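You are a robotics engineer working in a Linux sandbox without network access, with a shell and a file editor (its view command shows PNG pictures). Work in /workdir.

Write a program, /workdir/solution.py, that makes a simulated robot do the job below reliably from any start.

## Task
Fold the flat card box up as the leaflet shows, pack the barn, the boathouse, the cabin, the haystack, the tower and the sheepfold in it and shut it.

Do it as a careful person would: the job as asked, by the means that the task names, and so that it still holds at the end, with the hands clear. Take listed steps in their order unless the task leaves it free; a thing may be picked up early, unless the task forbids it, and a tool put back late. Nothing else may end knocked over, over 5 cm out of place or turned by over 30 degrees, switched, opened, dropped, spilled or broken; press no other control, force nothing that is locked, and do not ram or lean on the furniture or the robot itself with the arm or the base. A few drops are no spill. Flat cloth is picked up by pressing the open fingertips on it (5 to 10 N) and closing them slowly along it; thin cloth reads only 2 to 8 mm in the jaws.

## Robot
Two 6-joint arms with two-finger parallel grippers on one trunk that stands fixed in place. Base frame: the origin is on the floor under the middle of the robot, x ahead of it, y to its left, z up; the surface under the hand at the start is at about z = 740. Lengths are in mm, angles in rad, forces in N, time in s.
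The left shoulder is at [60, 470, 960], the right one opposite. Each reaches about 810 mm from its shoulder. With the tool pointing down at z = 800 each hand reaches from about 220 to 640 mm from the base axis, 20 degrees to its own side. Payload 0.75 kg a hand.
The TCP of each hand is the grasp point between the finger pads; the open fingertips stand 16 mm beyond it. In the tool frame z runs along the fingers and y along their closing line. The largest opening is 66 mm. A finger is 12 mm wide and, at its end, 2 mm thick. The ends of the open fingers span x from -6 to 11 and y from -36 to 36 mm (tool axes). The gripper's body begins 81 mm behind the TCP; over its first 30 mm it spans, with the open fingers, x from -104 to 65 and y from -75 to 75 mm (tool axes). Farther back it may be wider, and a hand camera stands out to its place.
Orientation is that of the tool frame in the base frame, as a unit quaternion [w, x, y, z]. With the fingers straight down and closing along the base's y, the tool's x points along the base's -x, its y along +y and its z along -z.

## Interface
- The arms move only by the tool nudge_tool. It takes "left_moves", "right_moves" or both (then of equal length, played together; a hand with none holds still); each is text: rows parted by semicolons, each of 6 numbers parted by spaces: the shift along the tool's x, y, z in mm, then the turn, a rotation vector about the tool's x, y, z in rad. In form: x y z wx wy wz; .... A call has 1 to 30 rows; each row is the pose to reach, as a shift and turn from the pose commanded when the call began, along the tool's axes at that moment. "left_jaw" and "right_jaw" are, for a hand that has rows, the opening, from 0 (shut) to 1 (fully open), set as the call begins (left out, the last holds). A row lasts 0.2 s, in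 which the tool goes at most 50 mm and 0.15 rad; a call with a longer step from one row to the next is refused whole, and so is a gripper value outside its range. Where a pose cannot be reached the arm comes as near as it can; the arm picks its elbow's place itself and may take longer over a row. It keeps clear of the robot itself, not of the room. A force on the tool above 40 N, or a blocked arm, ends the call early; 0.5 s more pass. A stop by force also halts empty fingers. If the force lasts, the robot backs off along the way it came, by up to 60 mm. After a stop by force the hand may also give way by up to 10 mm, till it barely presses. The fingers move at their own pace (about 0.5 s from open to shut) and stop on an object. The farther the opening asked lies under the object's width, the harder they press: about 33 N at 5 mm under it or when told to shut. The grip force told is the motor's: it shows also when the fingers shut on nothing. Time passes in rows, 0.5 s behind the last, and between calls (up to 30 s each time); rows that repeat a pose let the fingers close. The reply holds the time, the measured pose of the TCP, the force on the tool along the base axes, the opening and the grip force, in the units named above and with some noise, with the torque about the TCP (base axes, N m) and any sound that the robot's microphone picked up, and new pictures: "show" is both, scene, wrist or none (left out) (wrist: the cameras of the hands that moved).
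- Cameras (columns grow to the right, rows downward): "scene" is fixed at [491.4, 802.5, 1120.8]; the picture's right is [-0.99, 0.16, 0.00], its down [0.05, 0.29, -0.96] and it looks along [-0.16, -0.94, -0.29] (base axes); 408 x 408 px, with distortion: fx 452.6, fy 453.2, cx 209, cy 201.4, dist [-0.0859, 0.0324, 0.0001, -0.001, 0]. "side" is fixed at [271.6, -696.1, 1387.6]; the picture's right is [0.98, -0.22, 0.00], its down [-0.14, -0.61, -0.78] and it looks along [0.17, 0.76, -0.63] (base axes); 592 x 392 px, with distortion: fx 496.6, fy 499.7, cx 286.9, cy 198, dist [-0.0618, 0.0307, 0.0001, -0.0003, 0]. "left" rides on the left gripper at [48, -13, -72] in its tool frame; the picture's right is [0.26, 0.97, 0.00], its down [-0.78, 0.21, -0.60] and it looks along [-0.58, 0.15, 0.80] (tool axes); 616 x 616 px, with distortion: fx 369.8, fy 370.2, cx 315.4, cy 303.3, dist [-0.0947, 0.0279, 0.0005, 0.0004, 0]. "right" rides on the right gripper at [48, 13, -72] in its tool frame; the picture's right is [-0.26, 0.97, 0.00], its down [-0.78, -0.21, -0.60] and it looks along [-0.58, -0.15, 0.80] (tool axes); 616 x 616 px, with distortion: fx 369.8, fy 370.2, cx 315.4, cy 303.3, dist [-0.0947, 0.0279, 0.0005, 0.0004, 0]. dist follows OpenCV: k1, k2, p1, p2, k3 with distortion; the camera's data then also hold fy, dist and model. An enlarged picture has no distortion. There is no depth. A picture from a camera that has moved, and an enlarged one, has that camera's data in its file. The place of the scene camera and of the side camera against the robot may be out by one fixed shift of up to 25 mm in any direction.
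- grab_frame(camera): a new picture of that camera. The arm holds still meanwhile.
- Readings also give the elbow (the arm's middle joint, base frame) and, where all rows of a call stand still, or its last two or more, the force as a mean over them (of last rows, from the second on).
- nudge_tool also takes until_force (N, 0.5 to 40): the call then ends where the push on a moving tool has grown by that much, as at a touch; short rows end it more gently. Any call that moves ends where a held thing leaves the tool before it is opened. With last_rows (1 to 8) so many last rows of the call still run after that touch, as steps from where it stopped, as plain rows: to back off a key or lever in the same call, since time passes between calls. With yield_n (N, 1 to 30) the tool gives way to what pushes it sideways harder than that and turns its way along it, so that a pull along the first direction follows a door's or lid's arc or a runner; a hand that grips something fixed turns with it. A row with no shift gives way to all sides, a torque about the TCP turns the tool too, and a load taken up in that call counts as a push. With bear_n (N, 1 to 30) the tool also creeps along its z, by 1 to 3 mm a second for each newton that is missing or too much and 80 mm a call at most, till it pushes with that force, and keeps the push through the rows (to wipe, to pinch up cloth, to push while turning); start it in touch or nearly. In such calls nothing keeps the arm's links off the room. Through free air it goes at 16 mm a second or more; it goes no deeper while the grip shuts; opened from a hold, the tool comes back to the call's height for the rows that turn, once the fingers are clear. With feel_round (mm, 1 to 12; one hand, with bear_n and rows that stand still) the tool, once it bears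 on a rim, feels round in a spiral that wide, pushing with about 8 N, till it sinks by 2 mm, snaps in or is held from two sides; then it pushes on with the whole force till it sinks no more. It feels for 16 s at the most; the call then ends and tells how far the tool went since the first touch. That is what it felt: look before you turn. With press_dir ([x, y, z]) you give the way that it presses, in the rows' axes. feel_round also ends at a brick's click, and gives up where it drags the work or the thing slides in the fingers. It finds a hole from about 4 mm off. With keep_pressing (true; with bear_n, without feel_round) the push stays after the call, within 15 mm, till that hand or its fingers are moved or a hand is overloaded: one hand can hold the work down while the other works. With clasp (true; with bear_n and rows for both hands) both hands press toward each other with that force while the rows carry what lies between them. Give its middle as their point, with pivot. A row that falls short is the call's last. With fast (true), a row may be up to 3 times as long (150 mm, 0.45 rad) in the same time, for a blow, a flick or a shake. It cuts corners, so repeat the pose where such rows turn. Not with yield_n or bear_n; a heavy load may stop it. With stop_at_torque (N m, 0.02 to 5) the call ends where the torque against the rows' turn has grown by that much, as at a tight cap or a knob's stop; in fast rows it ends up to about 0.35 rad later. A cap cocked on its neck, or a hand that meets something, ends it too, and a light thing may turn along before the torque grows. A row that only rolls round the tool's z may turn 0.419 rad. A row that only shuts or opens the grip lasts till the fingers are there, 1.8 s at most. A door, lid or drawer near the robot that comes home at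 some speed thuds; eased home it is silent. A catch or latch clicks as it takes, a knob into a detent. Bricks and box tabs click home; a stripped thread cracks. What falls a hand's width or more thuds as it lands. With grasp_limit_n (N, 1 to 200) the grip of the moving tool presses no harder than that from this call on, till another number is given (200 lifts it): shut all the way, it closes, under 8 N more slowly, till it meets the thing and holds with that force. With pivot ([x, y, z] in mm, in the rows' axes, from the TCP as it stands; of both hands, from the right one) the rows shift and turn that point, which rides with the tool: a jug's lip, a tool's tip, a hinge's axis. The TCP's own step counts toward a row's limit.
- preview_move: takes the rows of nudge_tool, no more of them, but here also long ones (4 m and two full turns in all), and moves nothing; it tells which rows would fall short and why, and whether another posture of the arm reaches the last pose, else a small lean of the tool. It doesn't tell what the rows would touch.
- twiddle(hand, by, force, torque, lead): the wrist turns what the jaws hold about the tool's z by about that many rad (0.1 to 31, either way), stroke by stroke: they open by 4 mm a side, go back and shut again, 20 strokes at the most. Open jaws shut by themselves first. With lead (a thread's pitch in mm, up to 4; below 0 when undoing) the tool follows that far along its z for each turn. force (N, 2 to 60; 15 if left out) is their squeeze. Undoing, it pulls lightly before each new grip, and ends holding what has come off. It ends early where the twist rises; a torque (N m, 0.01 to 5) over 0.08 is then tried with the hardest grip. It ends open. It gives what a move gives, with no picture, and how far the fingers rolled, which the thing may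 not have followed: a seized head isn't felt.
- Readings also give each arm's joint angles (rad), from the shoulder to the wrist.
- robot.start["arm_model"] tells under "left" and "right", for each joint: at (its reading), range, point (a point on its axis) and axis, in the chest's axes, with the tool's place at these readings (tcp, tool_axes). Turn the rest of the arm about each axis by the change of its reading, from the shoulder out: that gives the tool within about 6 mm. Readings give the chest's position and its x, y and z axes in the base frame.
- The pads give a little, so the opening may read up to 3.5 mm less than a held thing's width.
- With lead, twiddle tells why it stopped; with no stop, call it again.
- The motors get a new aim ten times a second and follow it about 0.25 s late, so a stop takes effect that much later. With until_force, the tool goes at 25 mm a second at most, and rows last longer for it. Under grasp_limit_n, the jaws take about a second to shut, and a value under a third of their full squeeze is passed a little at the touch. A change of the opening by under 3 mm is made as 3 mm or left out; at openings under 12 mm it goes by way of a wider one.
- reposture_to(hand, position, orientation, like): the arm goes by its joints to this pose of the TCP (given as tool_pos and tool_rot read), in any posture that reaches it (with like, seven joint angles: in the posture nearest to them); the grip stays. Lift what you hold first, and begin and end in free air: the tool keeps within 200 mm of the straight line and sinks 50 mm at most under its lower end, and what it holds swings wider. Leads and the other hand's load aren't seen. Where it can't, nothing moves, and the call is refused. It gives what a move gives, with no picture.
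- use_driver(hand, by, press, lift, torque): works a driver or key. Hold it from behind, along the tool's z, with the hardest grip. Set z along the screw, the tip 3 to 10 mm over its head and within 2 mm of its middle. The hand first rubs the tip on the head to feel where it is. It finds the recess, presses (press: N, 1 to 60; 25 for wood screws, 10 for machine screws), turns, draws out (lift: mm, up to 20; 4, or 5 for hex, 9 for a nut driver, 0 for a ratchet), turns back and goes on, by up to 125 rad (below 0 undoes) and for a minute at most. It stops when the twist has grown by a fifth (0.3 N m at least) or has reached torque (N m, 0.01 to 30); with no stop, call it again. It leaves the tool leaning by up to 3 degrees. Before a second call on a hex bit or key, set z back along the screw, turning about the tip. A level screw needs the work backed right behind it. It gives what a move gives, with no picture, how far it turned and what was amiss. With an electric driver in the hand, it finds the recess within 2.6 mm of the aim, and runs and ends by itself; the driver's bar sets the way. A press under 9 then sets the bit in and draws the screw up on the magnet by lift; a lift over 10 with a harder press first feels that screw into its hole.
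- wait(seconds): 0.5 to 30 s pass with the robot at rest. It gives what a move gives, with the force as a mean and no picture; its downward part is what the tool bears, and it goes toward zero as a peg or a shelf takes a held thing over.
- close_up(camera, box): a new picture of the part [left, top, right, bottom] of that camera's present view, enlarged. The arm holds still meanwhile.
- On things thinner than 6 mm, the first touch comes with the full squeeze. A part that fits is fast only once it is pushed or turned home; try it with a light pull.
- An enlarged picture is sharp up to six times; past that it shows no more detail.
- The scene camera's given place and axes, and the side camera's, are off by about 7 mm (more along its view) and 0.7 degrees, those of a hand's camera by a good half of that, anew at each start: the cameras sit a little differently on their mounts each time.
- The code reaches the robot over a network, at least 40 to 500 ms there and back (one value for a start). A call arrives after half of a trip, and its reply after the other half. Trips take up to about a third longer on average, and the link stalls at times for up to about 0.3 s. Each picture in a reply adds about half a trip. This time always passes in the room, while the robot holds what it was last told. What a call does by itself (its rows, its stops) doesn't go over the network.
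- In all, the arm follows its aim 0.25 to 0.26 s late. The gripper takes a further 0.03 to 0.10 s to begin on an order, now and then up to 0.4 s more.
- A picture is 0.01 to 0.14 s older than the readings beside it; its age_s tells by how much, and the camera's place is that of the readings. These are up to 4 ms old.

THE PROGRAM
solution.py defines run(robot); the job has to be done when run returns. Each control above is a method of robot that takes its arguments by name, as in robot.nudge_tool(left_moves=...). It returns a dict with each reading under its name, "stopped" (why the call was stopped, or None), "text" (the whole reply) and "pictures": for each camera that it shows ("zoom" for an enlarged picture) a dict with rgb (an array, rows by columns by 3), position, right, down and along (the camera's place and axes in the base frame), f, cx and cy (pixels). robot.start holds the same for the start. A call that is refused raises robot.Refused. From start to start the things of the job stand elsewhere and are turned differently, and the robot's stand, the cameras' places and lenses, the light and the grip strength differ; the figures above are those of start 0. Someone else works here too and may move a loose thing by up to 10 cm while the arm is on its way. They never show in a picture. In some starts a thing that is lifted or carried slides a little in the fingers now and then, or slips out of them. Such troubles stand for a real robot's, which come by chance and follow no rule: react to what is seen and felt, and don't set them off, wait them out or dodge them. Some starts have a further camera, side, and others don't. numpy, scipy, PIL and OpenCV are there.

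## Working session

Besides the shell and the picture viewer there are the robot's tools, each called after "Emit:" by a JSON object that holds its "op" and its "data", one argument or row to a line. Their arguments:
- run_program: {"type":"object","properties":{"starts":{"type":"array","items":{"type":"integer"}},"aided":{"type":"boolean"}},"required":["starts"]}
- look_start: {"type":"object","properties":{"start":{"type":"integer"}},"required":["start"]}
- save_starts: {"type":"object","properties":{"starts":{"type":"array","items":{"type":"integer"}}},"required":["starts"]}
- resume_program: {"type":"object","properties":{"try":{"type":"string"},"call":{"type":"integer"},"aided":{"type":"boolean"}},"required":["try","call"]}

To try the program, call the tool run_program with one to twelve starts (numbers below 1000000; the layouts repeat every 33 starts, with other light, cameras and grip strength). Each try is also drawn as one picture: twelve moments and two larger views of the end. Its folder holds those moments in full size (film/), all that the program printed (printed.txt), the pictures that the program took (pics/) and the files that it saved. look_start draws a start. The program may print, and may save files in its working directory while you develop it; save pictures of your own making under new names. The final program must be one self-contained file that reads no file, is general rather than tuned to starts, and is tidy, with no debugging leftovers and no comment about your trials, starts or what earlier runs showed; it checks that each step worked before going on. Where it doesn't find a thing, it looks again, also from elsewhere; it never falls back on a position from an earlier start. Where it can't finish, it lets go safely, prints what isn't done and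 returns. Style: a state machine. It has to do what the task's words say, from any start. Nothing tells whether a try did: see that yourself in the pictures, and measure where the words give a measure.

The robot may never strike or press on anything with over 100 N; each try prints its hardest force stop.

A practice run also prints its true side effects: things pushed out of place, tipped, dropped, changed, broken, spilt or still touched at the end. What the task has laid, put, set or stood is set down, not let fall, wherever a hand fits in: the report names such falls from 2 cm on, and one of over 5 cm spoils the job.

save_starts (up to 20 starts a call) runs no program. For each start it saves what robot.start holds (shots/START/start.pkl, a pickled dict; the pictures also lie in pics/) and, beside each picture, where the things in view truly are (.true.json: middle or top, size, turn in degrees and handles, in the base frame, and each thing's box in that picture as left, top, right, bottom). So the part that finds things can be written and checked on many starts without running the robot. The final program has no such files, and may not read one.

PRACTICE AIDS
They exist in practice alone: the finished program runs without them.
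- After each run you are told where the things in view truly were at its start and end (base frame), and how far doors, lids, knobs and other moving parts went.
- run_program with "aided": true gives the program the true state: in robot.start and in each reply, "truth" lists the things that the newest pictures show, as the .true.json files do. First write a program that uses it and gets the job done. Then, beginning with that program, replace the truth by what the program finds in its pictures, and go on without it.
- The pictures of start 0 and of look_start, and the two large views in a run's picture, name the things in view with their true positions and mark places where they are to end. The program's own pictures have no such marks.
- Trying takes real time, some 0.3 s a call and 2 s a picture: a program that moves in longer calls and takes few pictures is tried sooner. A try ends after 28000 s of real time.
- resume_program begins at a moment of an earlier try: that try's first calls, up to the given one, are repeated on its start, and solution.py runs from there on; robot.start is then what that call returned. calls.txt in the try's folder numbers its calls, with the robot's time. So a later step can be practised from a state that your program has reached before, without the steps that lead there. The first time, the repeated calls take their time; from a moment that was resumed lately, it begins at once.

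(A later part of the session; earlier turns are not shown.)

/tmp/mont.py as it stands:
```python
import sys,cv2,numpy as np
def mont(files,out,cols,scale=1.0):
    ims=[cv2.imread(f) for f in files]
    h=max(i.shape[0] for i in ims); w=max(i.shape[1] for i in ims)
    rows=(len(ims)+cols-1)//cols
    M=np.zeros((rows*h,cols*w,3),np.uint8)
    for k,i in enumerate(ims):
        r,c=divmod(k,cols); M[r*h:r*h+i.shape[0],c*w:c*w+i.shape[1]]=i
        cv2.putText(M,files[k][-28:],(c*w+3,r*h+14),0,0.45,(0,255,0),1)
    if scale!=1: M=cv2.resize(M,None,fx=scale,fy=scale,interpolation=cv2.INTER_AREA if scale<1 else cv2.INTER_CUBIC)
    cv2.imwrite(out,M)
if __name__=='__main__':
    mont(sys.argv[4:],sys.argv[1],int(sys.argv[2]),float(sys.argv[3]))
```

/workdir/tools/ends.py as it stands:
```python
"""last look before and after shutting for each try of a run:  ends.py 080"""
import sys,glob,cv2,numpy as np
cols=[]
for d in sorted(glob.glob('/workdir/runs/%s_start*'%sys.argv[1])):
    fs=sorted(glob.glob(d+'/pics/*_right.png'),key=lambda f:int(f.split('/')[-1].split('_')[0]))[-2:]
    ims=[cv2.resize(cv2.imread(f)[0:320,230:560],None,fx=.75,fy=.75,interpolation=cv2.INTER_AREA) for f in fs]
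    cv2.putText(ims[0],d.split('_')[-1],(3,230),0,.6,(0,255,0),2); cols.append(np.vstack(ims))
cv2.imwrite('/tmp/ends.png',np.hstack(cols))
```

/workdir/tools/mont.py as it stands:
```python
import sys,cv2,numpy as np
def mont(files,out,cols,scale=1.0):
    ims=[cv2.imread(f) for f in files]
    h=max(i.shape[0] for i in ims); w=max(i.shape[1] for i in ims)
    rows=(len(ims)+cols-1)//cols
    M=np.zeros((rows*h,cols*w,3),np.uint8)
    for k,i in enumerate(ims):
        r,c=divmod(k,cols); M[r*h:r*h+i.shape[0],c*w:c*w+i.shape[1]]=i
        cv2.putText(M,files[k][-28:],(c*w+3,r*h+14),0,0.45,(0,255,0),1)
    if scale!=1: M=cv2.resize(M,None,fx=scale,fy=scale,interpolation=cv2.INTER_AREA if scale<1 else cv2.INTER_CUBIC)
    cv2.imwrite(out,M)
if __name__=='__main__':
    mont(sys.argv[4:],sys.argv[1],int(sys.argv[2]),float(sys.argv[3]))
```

```bash
cd /workdir && cmp solution.py final/v3.py; python3 tools/ends.py 081; ls runs/081_start143/pics | grep png | awk -F_ '$1>=330' | tr '\n' ' '
```

```text
330_left.png 332_left.png 342_left.png 345_left.png 349_left.png 351_left.png 358_left.png 358_right.png 360_left.png 360_right.png 362_left.png 362_right.png 364_left.png 364_right.png 366_left.png 366_right.png 372_right.png 376_left.png 376_right.png 386_left.png 386_right.png 392_left.png 402_left.png 402_right.png 404_left.png 404_right.png 406_left.png 406_right.png 408_left.png 408_right.png 410_left.png 410_right.png 413_left.png 413_right.png 415_left.png 415_right.png 417_left.png 417_right.png 422_right.png 427_left.png 427_right.png 437_left.png 437_right.png 442_right.png 447_left.png 447_right.png 458_left.png 458_right.png 463_right.png 468_left.png 468_right.png 479_left.png 479_right.png 484_left.png 488_left.png 488_right.png 498_left.png 498_right.png 503_left.png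 509_left.png 509_right.png 519_left.png 519_right.png 542_left.png 542_right.png 
```

View /tmp/ends.png

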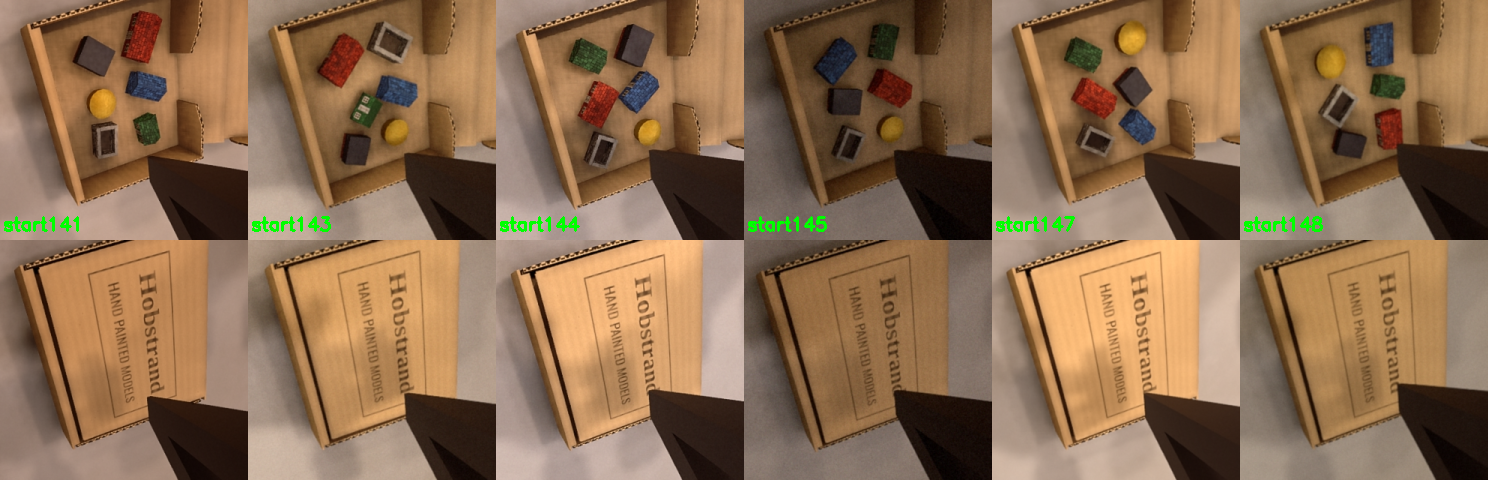

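```bash
cd /workdir && P=runs/081_start143/pics; python3 tools/mont.py /tmp/m1.png 4 0.55 $P/392_left.png $P/402_left.png $P/402_right.png $P/408_right.png $P/484_left.png $P/488_left.png $P/503_left.png $P/509_left.png
```

```text
(no output)
```

View /tmp/m1.png

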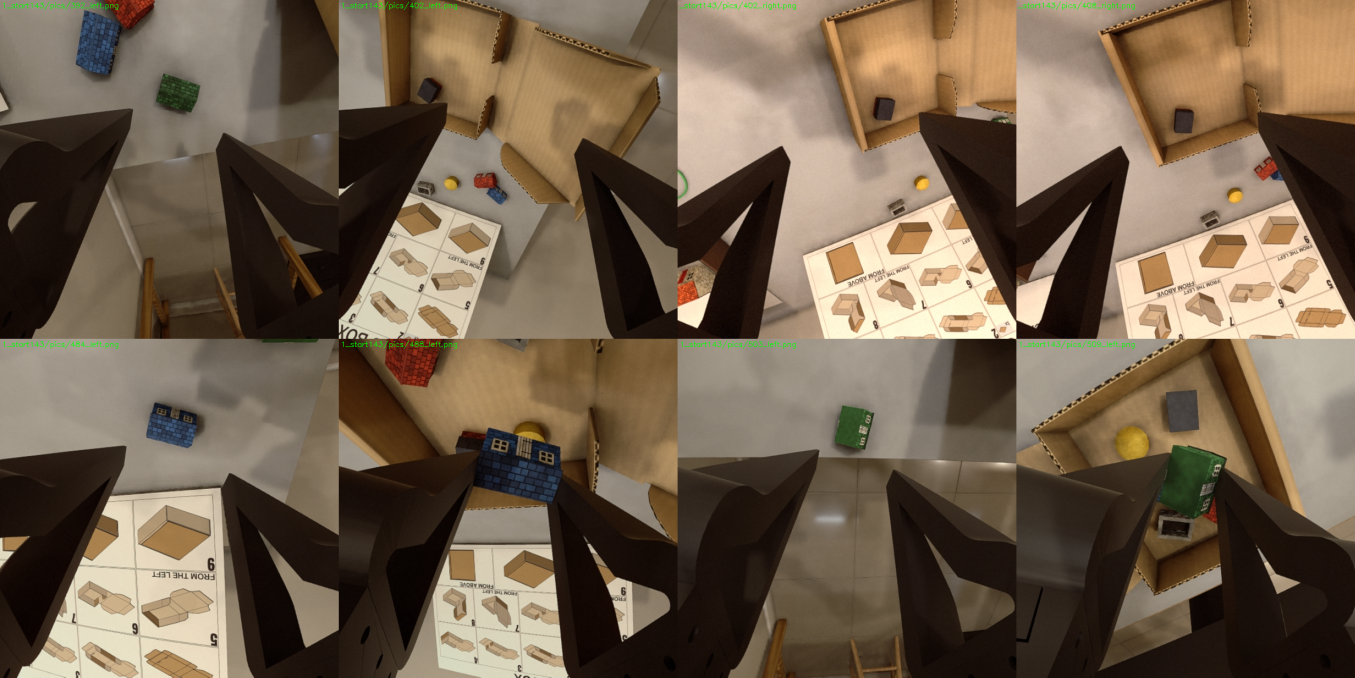

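```bash
cd /workdir; cat fin/a_geom.py fin/c_box.py
```

```text
"""Fold a flat postal box, pack six model buildings in it and shut it.

Lengths are in mm and angles in degrees, apart from joint angles (rad).  The box frame has its
origin under the middle of the box's floor, y towards the lid and z up.
"""
import re
from collections import Counter, namedtuple

import cv2
import numpy as np
from scipy.spatial import cKDTree
from scipy.spatial.transform import Rotation

HANDS = ("left", "right")
TABLE_Z = 740.0
X, Y, Z = np.eye(3)
NO_FORCE = np.zeros(3)


class Trouble(Exception):
    """A step cannot go on as planned."""


# ------------------------------------------------------------------------------------ geometry

def vec(*values):
    return np.array(values, float)


def unit(v):
    v = np.asarray(v, float)
    return v / np.maximum(np.linalg.norm(v, axis=-1, keepdims=True), 1e-9)


def cos(degrees):
    return np.cos(np.radians(degrees))


def sin(degrees):
    return np.sin(np.radians(degrees))


def angle_of(x, y):
    return np.degrees(np.arctan2(y, x))


def rotation(rotvec):
    return cv2.Rodrigues(np.asarray(rotvec, float))[0]


def rotvec_of(matrix):
    return Rotation.from_matrix(matrix).as_rotvec()


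def turn(axis, degrees):
    return rotation(axis * np.radians(degrees))


def pose(rot=np.eye(3), position=(0, 0, 0)):
    matrix = np.eye(4)
    matrix[:3, :3] = rot
    matrix[:3, 3] = position
    return matrix


def shift(x, y, z):
    return pose(position=(x, y, z))


def on_table(x, y, yaw):
    return pose(turn(Z, yaw), (x, y, TABLE_Z))


def yaw_of(p):
    return angle_of(p[0, 0], p[1, 0])


def inverse(p):
    return pose(p[:3, :3].T, -p[:3, :3].T @ p[:3, 3])


def apply(p, points):
    return np.asarray(points, float) @ p[:3, :3].T + p[:3, 3]


def carried(place, start, end):
    """Where a place on the table gets to when it rides along from one pose to another."""
    moved = end @ inverse(start) @ on_table(*place)
    return vec(*moved[:2, 3], yaw_of(moved))


def twist(v):
    """The pose of a small motion: three turns (degrees), then three shifts."""
    return pose(rotation(np.radians(v[:3])), v[3:6])


def twist_of(p):
    return np.r_[np.degrees(rotvec_of(p[:3, :3])), p[:3, 3]]


def blend(a, b, share):
    rot = a[:3, :3] @ rotation(share * rotvec_of(a[:3, :3].T @ b[:3, :3]))
    return pose(rot, a[:3, 3] + share * (b[:3, 3] - a[:3, 3]))


def gap(a, b):
    """Distance (mm) and angle (rad) between two poses."""
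    return np.linalg.norm(a[:3, 3] - b[:3, 3]), np.linalg.norm(rotvec_of(a[:3, :3].T @ b[:3, :3]))


def tool(fingers, camera_side):
    """Tool orientation from the way the fingers point and the side its camera is on."""
    z = unit(fingers)
    x = unit(np.asarray(camera_side, float) - z * (z @ camera_side))
    return np.column_stack([x, np.cross(z, x), z])


def lean(towards_x, towards_y):
    """Straight down, with the fingertips swung so many degrees towards +x and +y."""
    return unit([np.tan(np.radians(towards_x)), np.tan(np.radians(towards_y)), -1])


def in_xy(degrees):
    return vec(cos(degrees), sin(degrees), 0)


def in_yz(degrees):
    return vec(0, cos(degrees), sin(degrees))


def robust_step(misses, start, prior, spread, scale):
    """One Gauss-Newton step from start towards no misses and the prior; misses beyond scale count less.

    Returns the new values and their information matrix.
    """
    now = misses(start)
    slopes = np.column_stack([(misses(start + 1e-3 * way) - now) / 1e-3 for way in np.eye(len(start))])
    step = np.zeros(len(start))
    for widening in (4, 2, 1, 1, 1):
        weighted = slopes.T / (1 + ((now + slopes @ step) / (scale * widening)) ** 2)
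        information = weighted @ slopes + np.diag(spread ** -2.0)
        step = -np.linalg.solve(information, weighted @ now + (start - prior) / spread ** 2)
    return start + step, information


# ------------------------------------------------------------------------------------- the box

CARD = 3.0


def mirrored(outline):
    return [(-x, y) for x, y in outline][::-1]


def symmetric(half):
    return half + mirrored(half)


SIDE = [(81.5, -73.4), (130.5, -73.4), (130.5, 73.4), (81.5, 73.4)]
FRONT_EAR = [(84.8, -73.4), (84.8, -132.8), (118.6, -132.8), (128.6, -112.7), (128.6, -73.4)]
BACK_EAR = [(84.8, 73.4), (128.6, 73.4), (128.6, 110.2), (118.5, 130.2), (84.8, 130.2)]
WING = [(77, 132.4), (87.1, 134.8), (98.1, 144), (108.8, 159.3), (118, 177.5), (118, 246.7), (77, 263)]
SLOT = [(26, -72), (26, -67.3), (62, -67.3), (62, -72)]

# panel: (the panel it hangs on, a point of the crease, the crease's axis, outline), all as laid flat
PANELS = {
    "floor": (None, (0, 0), X, symmetric([(81.5, -76.5), (81.5, 76.5)])),
    "right side": ("floor", (81.5, 0), -Y, SIDE),
    "left side": ("floor", (-81.5, 0), Y, mirrored(SIDE)),
    "right front ear": ("right side", (0, -73.4), -X, FRONT_EAR),
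    "left front ear": ("left side", (0, -73.4), -X, mirrored(FRONT_EAR)),
    "right back ear": ("right side", (0, 73.4), X, BACK_EAR),
    "left back ear": ("left side", (0, 73.4), X, mirrored(BACK_EAR)),
    "front wall": ("floor", (0, -76.5), -X, symmetric([(82.9, -125.6), (82.9, -82), (81.5, -76.5)])),
    "wall top": ("front wall", (0, -125.6), -X, symmetric([(78.7, -132.4), (78.7, -125.6)])),
    "inner wall": ("wall top", (0, -132.4), -X,
                   symmetric([(26, -179), (28, -182), (59, -182), (61, -179), (75.9, -179), (78.7, -132.4)])),
    "back wall": ("floor", (0, 76.5), X, symmetric([(81.4, 76.5), (81.4, 125.7)])),
    "lid": ("back wall", (0, 125.7), X, symmetric([(77, 125.7), (77, 268.6)])),
    "right lid wing": ("lid", (77, 0), -Y, WING),
    "left lid wing": ("lid", (-77, 0), Y, mirrored(WING)),
    "lid flap": ("lid", (0, 268.6), X, symmetric([(72.7, 268.6), (60.5, 310.2)])),
}
PLAN_SCALE, PLAN_CORNER = 4, vec(-140, -190)


def draw_plan():
    """The flat blank as a picture of panel numbers, -1 where there is no card."""
    plan = np.full((510 * PLAN_SCALE, 280 * PLAN_SCALE), -1, np.int16)
    shapes = [(i, panel[3]) for i, panel in enumerate(PANELS.values())] + [(-1, SLOT), (-1, mirrored(SLOT))]
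    for number, outline in shapes:
        cv2.fillPoly(plan, [np.round((np.array(outline) - PLAN_CORNER) * PLAN_SCALE).astype(np.int32)], number)
    return plan


PLAN = draw_plan()


def panel_at(points):
    cells = np.round((points[..., :2] - PLAN_CORNER) * PLAN_SCALE)
    cells = np.clip(cells, 0, np.array(PLAN.shape[::-1]) - 1).astype(int)
    return PLAN[cells[..., 1], cells[..., 0]]


def sample_edges(spacing=3.0):
    """Points along the panels' edges at half thickness, their outward normals, and their panels."""
    points, normals, owners = [], [], []
    shapes = [(i, panel[3]) for i, panel in enumerate(PANELS.values())] + [(0, SLOT), (0, mirrored(SLOT))]
    for number, outline in shapes:
        corners = np.column_stack([outline, np.full(len(outline), CARD / 2)])
        for a, b in zip(corners, np.roll(corners, -1, axis=0)):
            count = int(np.linalg.norm(b - a) / spacing)
            for i in range(count if count > 1 else 0):
                points.append(a + (i + 0.5) / count * (b - a))
                normals.append(np.cross(unit(b - a), Z))
                owners.append(number)
    return np.array(points), np.array(normals), np.array(owners)


EDGE_POINTS, EDGE_NORMALS, EDGE_PANELS = sample_edges()
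EDGE_IS_CUT = panel_at(EDGE_POINTS + EDGE_NORMALS) < 0
EDGE_IS_FLUTED = EDGE_IS_CUT & (np.abs(EDGE_NORMALS[:, 0]) > 0.5)
NUMBER = {name: i for i, name in enumerate(PANELS)}


class Box:
    """The box's place on the table (x, y, yaw) and the angles of its creases (0 is flat)."""

    def __init__(self, place, angles=None):
        self.place = np.array(place, float)
        self.angles = np.zeros(len(PANELS)) if angles is None else np.array(angles, float)

    def __getitem__(self, name):
        return self.angles[NUMBER[name]]

    def folded(self, angles):
        box = Box(self.place, self.angles)
        for name, angle in angles.items():
            box.angles[NUMBER[name]] = angle
        return box

    def frame(self):
        return on_table(*self.place)

    def holds(self, place):
        """Whether a place is over the floor, between the walls."""
        return bool(np.all(np.abs(apply(inverse(self.frame()), (*place[:2], 0))[:2]) < (75, 66)))

    def panel_poses(self):
        poses = []
        for (parent, (x, y), axis, _), angle in zip(PANELS.values(), self.angles):
            crease, rot = vec(x, y, CARD / 2), turn(axis, angle)
            poses.append(poses[NUMBER[parent]] @ pose(rot, crease - rot @ crease) if parent else self.frame())
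        return np.array(poses)

    def edges(self):
        """Edge points, their outward normals and their panels' normals, in the base frame."""
        poses = self.panel_poses()[EDGE_PANELS]
        points = np.einsum("nij,nj->ni", poses[:, :3, :3], EDGE_POINTS) + poses[:, :3, 3]
        return points, np.einsum("nij,nj->ni", poses[:, :3, :3], EDGE_NORMALS), poses[:, :3, 2]

    def walls(self):
        """Points all over the panels, apart from the floor, in the base frame."""
        points = grid(np.arange(-130, 131, 3.0), np.arange(-181, 311, 3.0), CARD / 2).reshape(-1, 3)
        numbers = panel_at(points)
        return np.vstack([apply(p, points[numbers == i]) for i, p in enumerate(self.panel_poses()) if i])

    def depths(self, eye, points):
        """How far from the eye the rays through the points meet card first; inf where they don't."""
        rays = unit(points - eye)
        depths = np.full(len(points), np.inf)
        for number, panel in enumerate(self.panel_poses()):
            origin, ways = apply(inverse(panel), eye), rays @ panel[:3, :3]
            reach = (CARD / 2 - origin[2]) / np.where(np.abs(ways[:, 2]) < 1e-6, 1e-6, ways[:, 2])
            hit = (reach > 0) & (panel_at(origin + reach[:, None] * ways) == number)
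            depths = np.where(hit, np.minimum(depths, reach), depths)
        return depths
```

```bash
cd /workdir && cat fin/e_fold.py
```

```text
# ------------------------------------------------------------------------------------- folding
# Creased card springs back by some two fifths, so each panel is bent far beyond its place and held there.
# All poses here are in the box's frame.  `way` is +1 for the right (far) side of the box, -1 for the left.

PRESSING = tool(lean(0, -35), Y)


def upright(swing):
    """The jaws along y and the camera towards the robot, with the fingertips swung towards +y."""
    return tool(-in_yz(90 + swing), -X)


def drag_blank(rig, blank, places):
    """Slide the blank through places on the table, under a fingertip of each hand."""
    rig.frame = np.eye(4)
    rots = {"left": tool(lean(0, -33), Y), "right": tool(lean(0, 25), -Y)}
    across = np.linspace(-1, 1, 13) * (35 if blank.angles.any() else 65)
    behind_ears = max(blank["left front ear"], blank["right front ear"]) > 0

    def stray(spot):
        return max(abs(apply(on_table(*place), spot)[0] - 372) for place in [blank.place] + places)

    spots = {hand: min(grid(across, ys, 5).reshape(-1, 3), key=stray)
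             for hand, ys in (("left", (140, 105)), ("right", [-15] if behind_ears else (-55, -100)))}

    def at(hand, place, height=0):
        return tip_at(rots[hand], apply(on_table(*place), spots[hand]) + height * Z)

    rig.travel({hand: at(hand, blank.place, 130) for hand in HANDS}, dict.fromkeys(HANDS, 0))
    rig.move_both({hand: [at(hand, blank.place, 12)] for hand in HANDS})
    rig.move_both({hand: [at(hand, blank.place), (at(hand, blank.place), -11 * Z)] for hand in HANDS}, step=4)
    for start, end in zip([blank.place] + places, places):
        pulls = {hand: 4 * unit((at(hand, end) - at(hand, start))[:3, 3]) - 11 * Z for hand in HANDS}
        rig.move_both({hand: [(at(hand, start + share * (end - start)), pulls[hand])
                              for share in np.linspace(0, 1, 6)] for hand in HANDS}, step=9, rest=2)
    lags = {hand: np.clip((at(hand, end) - rig.pose(hand))[:3, 3] * [1, 1, 0], -15, 15) for hand in HANDS}
    rig.move_both({hand: [(shift(*lags[hand]) @ at(hand, end), pulls[hand])] for hand in HANDS}, step=4, rest=2)
    rig.move_both({hand: [rig.pose(hand), shift(0, 0, 130) @ rig.pose(hand)] for hand in HANDS})


def hold_down(rig, x, y, force, width=OPEN):
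    """Press the box to the table with both fingertips of the left hand."""
    def at(height):
        return tip_at(PRESSING, (x, y, height))

    if rig.tip("left")[2] > 30:
        rig.travel({"left": at(120)}, {"left": width})
    else:
        rig.rise("left", 18)
    rig.move("left", at(15))
    rig.move("left", at(5), step=4)
    rig.move("left", (at(5), force[2] * Z), (at(5), force), frozen=True)


def fold_side(rig, box, way, bend):
    """Hook a side's edge off the table, get a finger under it and roll it over the floor."""
    angle = box[side_name(way)]
    out, crease = way * X, vec(81.5 * way, -50, 0)
    rot = tool(lean(-13 * way, 0), Y)
    finger = finger_towards(rot, out)

    def at(point):
        return tip_at(rot, crease + point, finger, OPEN)

    def spoke(a):
        return cos(a) * out + sin(a) * Z

    def behind(a):
        low = 49 * spoke(a) + min(11, 49 * sin(a) - 2) * rot[:, 2]
        share = np.clip((a - 45) / 35, 0, 1)
        return (1 - share) * low + share * 38 * spoke(a) + CARD / 2 * (Z - spoke(a + 90))

    def pushing(a):
        return at(behind(a)), 4 * spoke(a + 90) - 3 * (a < 50) * spoke(a)

    if angle < 18:
        hold_down(rig, -22 * way, -24, vec(7 * way, 0, -24), 50)
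    rig.travel({"right": at(59 * out + 110 * Z)}, {"right": OPEN})
    if angle < 18:
        for push in (14, 16, 18):
            rig.move("right", at(59 * out + 25 * Z), at(55 * out + 10 * Z))
            rig.move("right", at(54 * out + Z), step=3)
            rig.move("right", at(54 * out - 5 * Z), step=3, rest=1, frozen=True, feeling=True)
            level = np.clip(rig.tip("right", finger)[2], -3, 2) * Z
            rig.move("right", (at(48.5 * out + level), -push * out - 6 * Z), step=3, frozen=True)
            rig.move("right", *[(at(48.5 * spoke(a) + level), min(3, 0.2 * a) * spoke(a + 90) - push * spoke(a))
                                for a in np.linspace(0, 34, 9)[1:]], step=4)
            rig.wait(1.5)
            if np.linalg.norm(rig.tip("right", finger) - crease) > 44:
                break
        angle = 12
        rig.move("right", at(59 * out + 22 * Z), step=6)
    angle = min(angle, 60)
    rig.move("right", at(behind(angle) + 8 * out + 12 * Z), at(behind(angle) + 7 * out), step=8)
    hold_down(rig, -18 * way, 52, vec(2 * way, 0, -20), 50)
    rig.move("right", *map(pushing, np.linspace(angle, bend, 22)), step=6, rest=2)
    aim = bend
    for _ in range(3):
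        tip = rig.tip("right", finger) - crease - CARD / 2 * Z
        short = bend - angle_of(tip @ out, tip[2]) - 2.3
        if short < 1.5:
            break
        aim += min(short, 10)
        rig.move("right", pushing(aim), rest=2)
    rig.wait(6)
    rig.move("right", *[at(behind(a)) for a in np.linspace(bend - 10, 70, 6)], step=8)


def side_name(way, part="side"):
    return ("right " if way > 0 else "left ") + part


def fold_front_ear(rig, box, way, bend):
    """Take a front ear between the loose jaws and swing it in."""
    angle = box[side_name(way, "front ear")]

    def along(a):
        return vec(-way * sin(a), -cos(a), 0)

    def at(a, aside=0, height=24, side=88):
        heading = np.clip(a, -10, 150)
        point = vec(way * (81.5 + 24 * cos(side) / sin(side)), -73.4, height) + 44 * along(a)
        return tip_at(tool(-Z, way * along(heading)), point + aside * along(heading + 90))

    side = box[side_name(way)]
    hold_down(rig, 0, 135, -20 * Z)
    rig.travel({"right": at(angle, 0, 110, side)}, {"right": 36})
    rig.move("right", at(angle, 0, 24, side))
    if angle < 0:
        rig.move("right", *[at(a, 14) for a in np.linspace(angle, 0, 4)], step=8)
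    angle = max(angle, 0)
    rig.move("right", at(angle), jaw=8, rest=1)
    rig.move("right", *map(at, np.linspace(angle, bend, 20)), step=8, swing=0.14)
    rig.wait(6)
    rig.move("right", *map(at, np.linspace(bend, 90, 8)), step=8, swing=0.14)
    rig.move("right", at(90), at(90, 0, 90), jaw=25)


def near_finger(y, z, swing, width=OPEN):
    """The upright tool with the tip of its finger on the -y side at a point."""
    return tip_at(upright(swing), (0, y, z), -1, width)


def far_finger(y, z, swing, width=OPEN):
    return tip_at(upright(swing), (0, y, z), 1, width)


def raise_front_wall(rig, box):
    """Lift the box by a side, get a finger under the front, raise it and crease the wall's top."""
    def at(y, z, swing):
        """While it leans low, the hand keeps to the robot's side, away from what stands on the table."""
        low = np.clip((swing - 35) / 10, 0, 1)
        return tip_at(turn(Z, -28 * low) @ upright(swing), (-10 - 35 * low, y, z), -1, OPEN)

    def under(a, radius, swing):
        return at(-76.5 - radius * cos(a) - 1.5 * sin(a), 1.5 + radius * sin(a), swing)

    def side_at(height):
        return tip_at(tool(lean(0, -15), Y), (-81.5, -10, height))

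    rig.travel({"left": side_at(120), "right": at(-200, 130, 25)}, {"left": 30, "right": OPEN})
    rig.move_both({"left": [side_at(60), side_at(24)], "right": [at(-200, 50, 35), at(-200, 12, 45)]})
    rig.move("left", side_at(24), jaw=0, rest=2)
    rig.move("right", at(-198, 5, 45), step=4)
    rig.move("left", side_at(50), step=8)
    rig.move("right", at(-166, 5, 45), step=8)
    rig.move("left", side_at(27), step=6)
    rig.move("left", side_at(27), side_at(27), side_at(27), side_at(80), jaw=30)
    hold_down(rig, 0, 60, vec(0, -3, -20))
    rig.move("right", *[under(*step) for step in ((15, 90, 45), (30, 88, 40), (45, 85, 35), (60, 80, 30),
                                                  (75, 75, 25), (90, 72, 20))], step=7)
    rig.move("right", *[(at(-78 + 22 * sin(a), 50.6 + 22 * cos(a) + 1.5 * sin(a), 20), 8 * in_yz(-a))
                        for a in (0, 15, 30, 45, 60)], step=4)
    rig.wait(3)
    rig.move("right", at(-80, 70, 20), at(-130, 60, 25), at(-170, 75, 30), at(-190, 130, 30), step=12)


def roll_front_wall(rig, box):
    """Roll the inner wall over the ears, squeeze it till its tabs are over their slots, and press them home.

    The tabs scrape over the floor; rocking the jaws forward lifts them, and rocking back lowers them.
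    """
    def squeeze(swing, grip):
        rig.move("right", (near_finger(-78, 7, swing, 12), -2 * Z), jaw=0, swing=0.025, rest=4, grasp_limit_n=grip)

    def outside(wall, radius=40):
        """For a wall whose creases are all bent already: one finger behind it, the other over the inner wall."""
        _, y, z = vec(0, -76.5, 1.5) + radius * in_yz(180 - wall) + 6 * in_yz(270 - wall)
        return near_finger(y, z, 0.85 * (90 - wall), 42)

    hold_down(rig, 0, 105, vec(0, -3, -18))
    if box["wall top"] + box["inner wall"] < 62:
        rig.travel({"right": far_finger(-165, 150, 30, 56)}, {"right": 56})
        rig.move("right", far_finger(-165, 90, 35, 56), far_finger(-150, 80, 35, 56))
        over = (-115, 84, 35), (-80, 92, 35), (-55, 89, 32), (-39, 75, 20), (-33, 63, 8), (-31, 52, 0), (-31, 36, 0)
        rig.move("right", *[far_finger(*step, 56) for step in over], step=6)
    else:
        wall = min(box["front wall"], 90)
        rig.travel({"right": shift(0, 0, 50) @ outside(wall, 100)}, {"right": 42})
        rig.move("right", outside(wall, 100), outside(wall, 46), *map(outside, np.linspace(wall, 90, 8)), step=6)
    for y, z, width, swing in ((-83, 28, 46, 0), (-79, 18, 37, -2), (-78.5, 6, 32, -3), (-78, 6, 24, -3)):
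        rig.move("right", (near_finger(y, z, swing, width), -3 * Z), jaw=width, step=3, rest=2)
    for _ in range(4):
        squeeze(-3, 200)
        squeeze(5, 200)
        if rig.arms["right"].width < 11.5:
            break
        squeeze(-3, 4)
    squeeze(-3, 200)
    for grip in (12, 3):
        squeeze(-3, grip)
    rig.move("right", rig.pose("right"), jaw=40, rest=3, grasp_limit_n=200)
    rig.rise("right", 62)
    rig.move("right", tip_at(upright(0), (0, -70.5, 60)), jaw=0, rest=2)
    rig.move("right", (tip_at(upright(0), (0, -70.5, 52)), -22 * Z), step=3, rest=3)


FRONT_PINCH = tip_at(upright(0), (0, -73.5, 15))


def pinch_front_wall(rig):
    """Hold the box down by its front wall with the right hand."""
    rig.travel({"right": shift(0, 0, 110) @ FRONT_PINCH}, {"right": 30})
    rig.move("right", FRONT_PINCH)
    rig.move("right", FRONT_PINCH, jaw=0, rest=2)
    rig.move("right", (FRONT_PINCH, -15 * Z))


def slide_box(rig, box, place):
    """Lead the pinched box to a place."""
    there = inverse(box.frame()) @ on_table(*place) @ FRONT_PINCH
    rig.move("right", (rig.aim("right"), -3 * Z), (there, -3 * Z), (there, -15 * Z), step=8, swing=0.05)


def let_go_front_wall(rig):
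    rig.move("right", rig.pose("right"))
    rig.move("right", shift(0, 0, 3) @ rig.pose("right"), jaw=28, rest=2)
    rig.rise("right", 70)


def fold_back_ear(rig, box, way, bend):
    """Sweep a back ear in with the shut jaws."""
    def at(a, height=30):
        leading = vec(-10.6 * np.clip(3 * cos(a), -1, 1), 8.25 - 11.75 * np.clip(3 * sin(a), -1, 1))
        x, y = vec(81.5, 73.4) + 42 * in_xy(a + 90)[:2] + 1.5 * in_xy(a)[:2] - leading
        return tip_at(tool(lean(way * np.clip(-a / 4, 0, 12), -25), Y), (way * x, y, height))

    start = box[side_name(way, "back ear")] - 24
    rig.travel({"left": at(start, 110)}, {"left": 0})
    rig.move("left", at(start))
    rig.move("left", *[(at(a), -3 * vec(way * cos(a), sin(a), 0)) for a in np.linspace(start + 12, bend, 22)], step=9)
    rig.wait(6)
    rig.move("left", *map(at, np.linspace(bend - 10, 70, 7)), at(70, 80), step=10)


def on_lid(wall, lid, along, inside=-1.5, x=0):
    """A point of the lid, for these angles of the back wall and of the lid's crease, from which `along` counts."""
    return vec(x, 76.5, 1.5) + 49.2 * in_yz(wall) + along * in_yz(wall + lid) + inside * in_yz(wall + lid + 90)


def lid_slope(box):
    _, y, z = apply(inverse(box.frame()) @ box.panel_poses()[NUMBER["lid"]], (0, 240, 1.5))
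    return angle_of(y - 76.5, z - 1.5)


def raise_back_wall(rig, box):
    """Tip the box forward by its front wall, get a finger under the lid and raise it with the back wall."""
    def at(y, z):
        return far_finger(y, z, -45)

    def under(slope, along=166):
        return at(*on_lid(slope, 0, along)[1:])

    slope = max(10, lid_slope(box) - 5)
    if slope < 12:
        rig.travel({"left": at(326, 110)}, {"left": OPEN})
        rig.move("left", at(326, 8))
        tipped = shift(0, -78, 0) @ pose(turn(X, 7)) @ shift(0, 78, 0) @ FRONT_PINCH
        rig.move("right", (tipped, -5 * Z), step=3, swing=0.03)
        rig.move("left", at(288, 8), step=10)
        rig.move("right", (FRONT_PINCH, -15 * Z), step=3, swing=0.04)
    else:
        rig.travel({"left": shift(0, 0, 60) @ under(slope, 215)}, {"left": OPEN})
        rig.move("left", under(slope, 215))
    rig.move("left", *map(under, np.linspace(slope, 100, 10)), step=14)
    rig.wait(4)
    rig.move("left", *map(under, np.arange(90, 39, -10)), under(40, 205), step=16)


def fold_wing(rig, box, way, width):
    """Roll a wing up between the jaws, then squeeze it down on the lid till the jaws are so wide."""
    rest, angle = lid_slope(box), box[side_name(way, "lid wing")]

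    def pinching(a, along=103):
        spoke = way * cos(a) * X + sin(a) * in_yz(rest + 90)
        return tip_at(tool(-in_yz(rest), -way * spoke), on_lid(rest, 0, along, 0, way * 77) + 33 * spoke)

    def astride(x, opening, roll, slope=70, along=103):
        inside, pitch = in_yz(slope + 90), roll * (0.25 if way > 0 else 0.38)
        rot = tool(-in_yz(slope - pitch), -cos(roll) * X + way * sin(roll) * inside)
        across = rot[:, 1] * finger_towards(rot, inside)
        outer = on_lid(slope, 0, along, -1.5 - 5 * sin(roll), way * (x - opening * abs(across[0])))
        return tip_at(rot, outer + across * opening / 2)

    if angle < 35:
        rig.travel({"left": pinching(angle, 225)}, {"left": 60})
        rig.move("left", pinching(angle))
        rig.move("left", pinching(angle), jaw=0, rest=2)
        rig.move("left", *map(pinching, np.linspace(angle, 108, 15)), swing=0.14)
        rig.wait(2)
        rig.move("left", *map(pinching, np.linspace(108, 62, 7)), swing=0.14)
        rig.move("left", pinching(62), pinching(62, 205), jaw=30)
    rig.travel({"left": astride(125, OPEN, 56, rest - 7, 215)}, {"left": OPEN})
    rig.move("left", astride(125, OPEN, 56, rest - 7), *[astride(120, OPEN, 56, s) for s in np.linspace(rest, 70, 4)])
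    for x, opening, roll in ((72, OPEN, 56), (62, 44, 45), (52, 30, 25), (43, width, 0)):
        rig.move("left", astride(x, opening, roll), jaw=opening, step=8)
    rig.wait(5.5)
    rig.move("left", *[astride(40, 52, 0, s) for s in np.linspace(70, rest, 4)], astride(40, 52, 0, rest, 215), jaw=52)


def fold_flap(rig, box, bend):
    """Crease the lid's flap half way: it has to stay springy, since its friction keeps the lid shut."""
    rest, angle = vec(box["back wall"], box["lid"]), box["lid flap"]

    def at(a, radius=14):
        """The lid is drawn back where the flap would point too far forward."""
        excess = np.clip(0.5 * (a - 80), 0, 18) + rest[1] * np.clip((a - angle) / 50, 0, 1)
        wall, lid = rest - excess * unit(rest) / unit(rest).sum()
        return tip_at(upright(wall + lid + a - 90), on_lid(wall, lid, 142.9, 0) + radius * in_yz(wall + lid + a))

    rig.travel({"left": at(angle, 85)}, {"left": 60})
    rig.move("left", at(angle))
    rig.move("left", at(angle), jaw=0, rest=2)
    rig.move("left", *map(at, np.linspace(angle, bend, 14)), swing=0.14)
    rig.wait(4)
    rig.move("left", *map(at, np.linspace(bend, 60, 6)), swing=0.14)
    rig.move("left", at(60), at(60, 70), jaw=30)


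def spanning(other, width, gape, alongs, inside=-1.5):
    """The point over the closing lid that lies a jaws' width from the other fingertip."""
    return min((on_lid(90, 90 - gape, along, inside) for along in alongs),
               key=lambda point: abs(np.linalg.norm(point - other) - width))


def swing_lid(rig, box):
    """While the right hand holds the front down, the left swings the lid over and stays astride its crease.

    The fingertip slides down the lid as it pushes, which keeps the box from tipping.  Tells whether it went well.
    """
    def behind(slope, off=0):
        wall = min(slope - box["lid"], 90)
        _, y, z = on_lid(wall, slope - wall, np.interp(slope, (40, 90, 138), (125, 102, 60)), -1.5 - off)
        swing = -np.degrees(np.arccos(np.clip((85 - y) / 62, 0.42, 1)))
        return near_finger(y, z, swing, 62), (off == 0) * 2.5 * in_yz(slope + 90)

    def astride(y):
        _, lid_y, lid_z = spanning(vec(0, y, 43), 62, 29, np.arange(20, 80, 0.25))
        return near_finger(lid_y, lid_z, angle_of(lid_z - 43, y - lid_y) - 90, 62), 2.5 * in_yz(-120)

    def on_front(y, z):
        return far_finger(y, z, 39, 16)

    rest = box["back wall"] + box["lid"]
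    pushes = [behind(slope) for slope in np.linspace(rest + 3, 138, 12)]
    around = [shift(0, 100, 130) @ behind(rest, 25)[0], shift(0, 70, 30) @ behind(rest, 25)[0], behind(rest, 25)]
    rig.travel({"right": on_front(-85, 130), "left": around[0]}, {"right": 16, "left": 62})
    rig.move("right", on_front(-77, 72), on_front(-75, 58))
    rig.move("right", on_front(-75, 53), step=3)
    rig.move("right", (on_front(-75, 52.5), -18 * Z), (on_front(-75, 52.5), 3 * Y - 20 * Z), frozen=True)
    rig.move("left", *around[1:])
    rig.move("left", *pushes, step=9, rest=2)
    swung = gap(rig.pose("left"), rig.aim("left"))[0] < 9 and rig.tip("right", 1)[2] > 45
    if not swung:
        rig.move("left", *pushes[::-1], *around[::-1], step=12)
    rig.move("right", rig.pose("right"))
    rig.move("right", on_front(-77, 59), on_front(-120, 85), far_finger(-120, 170, 35, 16), step=12)
    if swung:
        rig.move("left", astride(80), astride(77), step=6, rest=2)
    return swung


def tuck_flap(rig, box):
    """One fingertip bends the flap in behind the front wall; the other then presses the lid down flush."""
    rest, width = box["lid flap"], 47

    def on_flap(gape, flap, off=0):
        heading = 180 - gape + flap
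        near = on_lid(90, 90 - gape, 142.9, 0) + 28 * in_yz(heading) + (1.5 + off) * in_yz(heading - 90)
        hover = np.interp(flap, (85, 105), (6, 0)) + off
        far = spanning(near, width, gape, np.arange(30, 130, 0.25), -1.5 - hover)
        push = 0.07 * max(flap - rest, 0) * in_yz(heading + 90) - (gape < 20) * Z
        return near_finger(*near[1:], angle_of(*(far - near)[1:]), width), push

    rig.move("right", on_flap(27, rest, 35), on_flap(27, rest, 6), jaw=width)
    for bend in (110, 118):
        rig.move("right", *[on_flap(27, a) for a in np.linspace(rest, bend, 8)], step=4, rest=1)
        rig.move("right", on_flap(22, bend), on_flap(17, bend), on_flap(12.5, bend), step=4, rest=2)
        _, y, z = rig.tip("right", 1)
        if angle_of(76.5 - y, z - 52.2) < 16.5:
            rig.move("right", (far_finger(y, z, 12, width), -Z), (far_finger(y - 1, z - 2, 0, width), -2 * Z),
                     swing=0.06)
            to_wall = min(y + 73, OPEN)
            presses = [(far_finger(y - 2, height, 0, to_wall), -push * Z)
                       for height, push in ((z - 3, 2), (58, 3), (52.2, 4), (52.2, 8))]
            rig.move("right", *presses, jaw=to_wall, step=3, rest=3)
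            return
        rig.move("right", on_flap(27, bend - 15), on_flap(27, rest, 6), step=6)


def let_go_lid(rig):
    """The hands leave by ways that are free also if the lid springs open."""
    left = rig.pose("left")
    rig.move("left", shift(0, 10, 5) @ left, shift(0, 70, 50) @ left, shift(0, 130, 170) @ left, step=14)
    right = rig.pose("right")
    rig.move("right", right, shift(0, 0, 12) @ right, step=3)
    rig.move("right", shift(0, -50, 60) @ right, shift(0, -70, 150) @ right)


def shut_lid(rig, box):
    if swing_lid(rig, box):
        tuck_flap(rig, box)
        let_go_lid(rig)


def press_lid(rig, box):
    """Press home a lid whose flap is already behind the front wall."""
    def at(height):
        return tip_at(upright(0), (0, -40, height))

    top = on_lid(box["back wall"], box["lid"], 118)[2]
    rig.travel({"right": at(150)}, {"right": 0})
    rig.move("right", at(top + 10))
    rig.move("right", (at(top), -2 * Z), (at(52.2), -4 * Z), (at(52.2), -10 * Z), step=3, rest=3)
    rig.move("right", at(65), step=3)
```

```bash
cd /workdir && cmp solution.py final/v3.py
```

```text
(no output)
```

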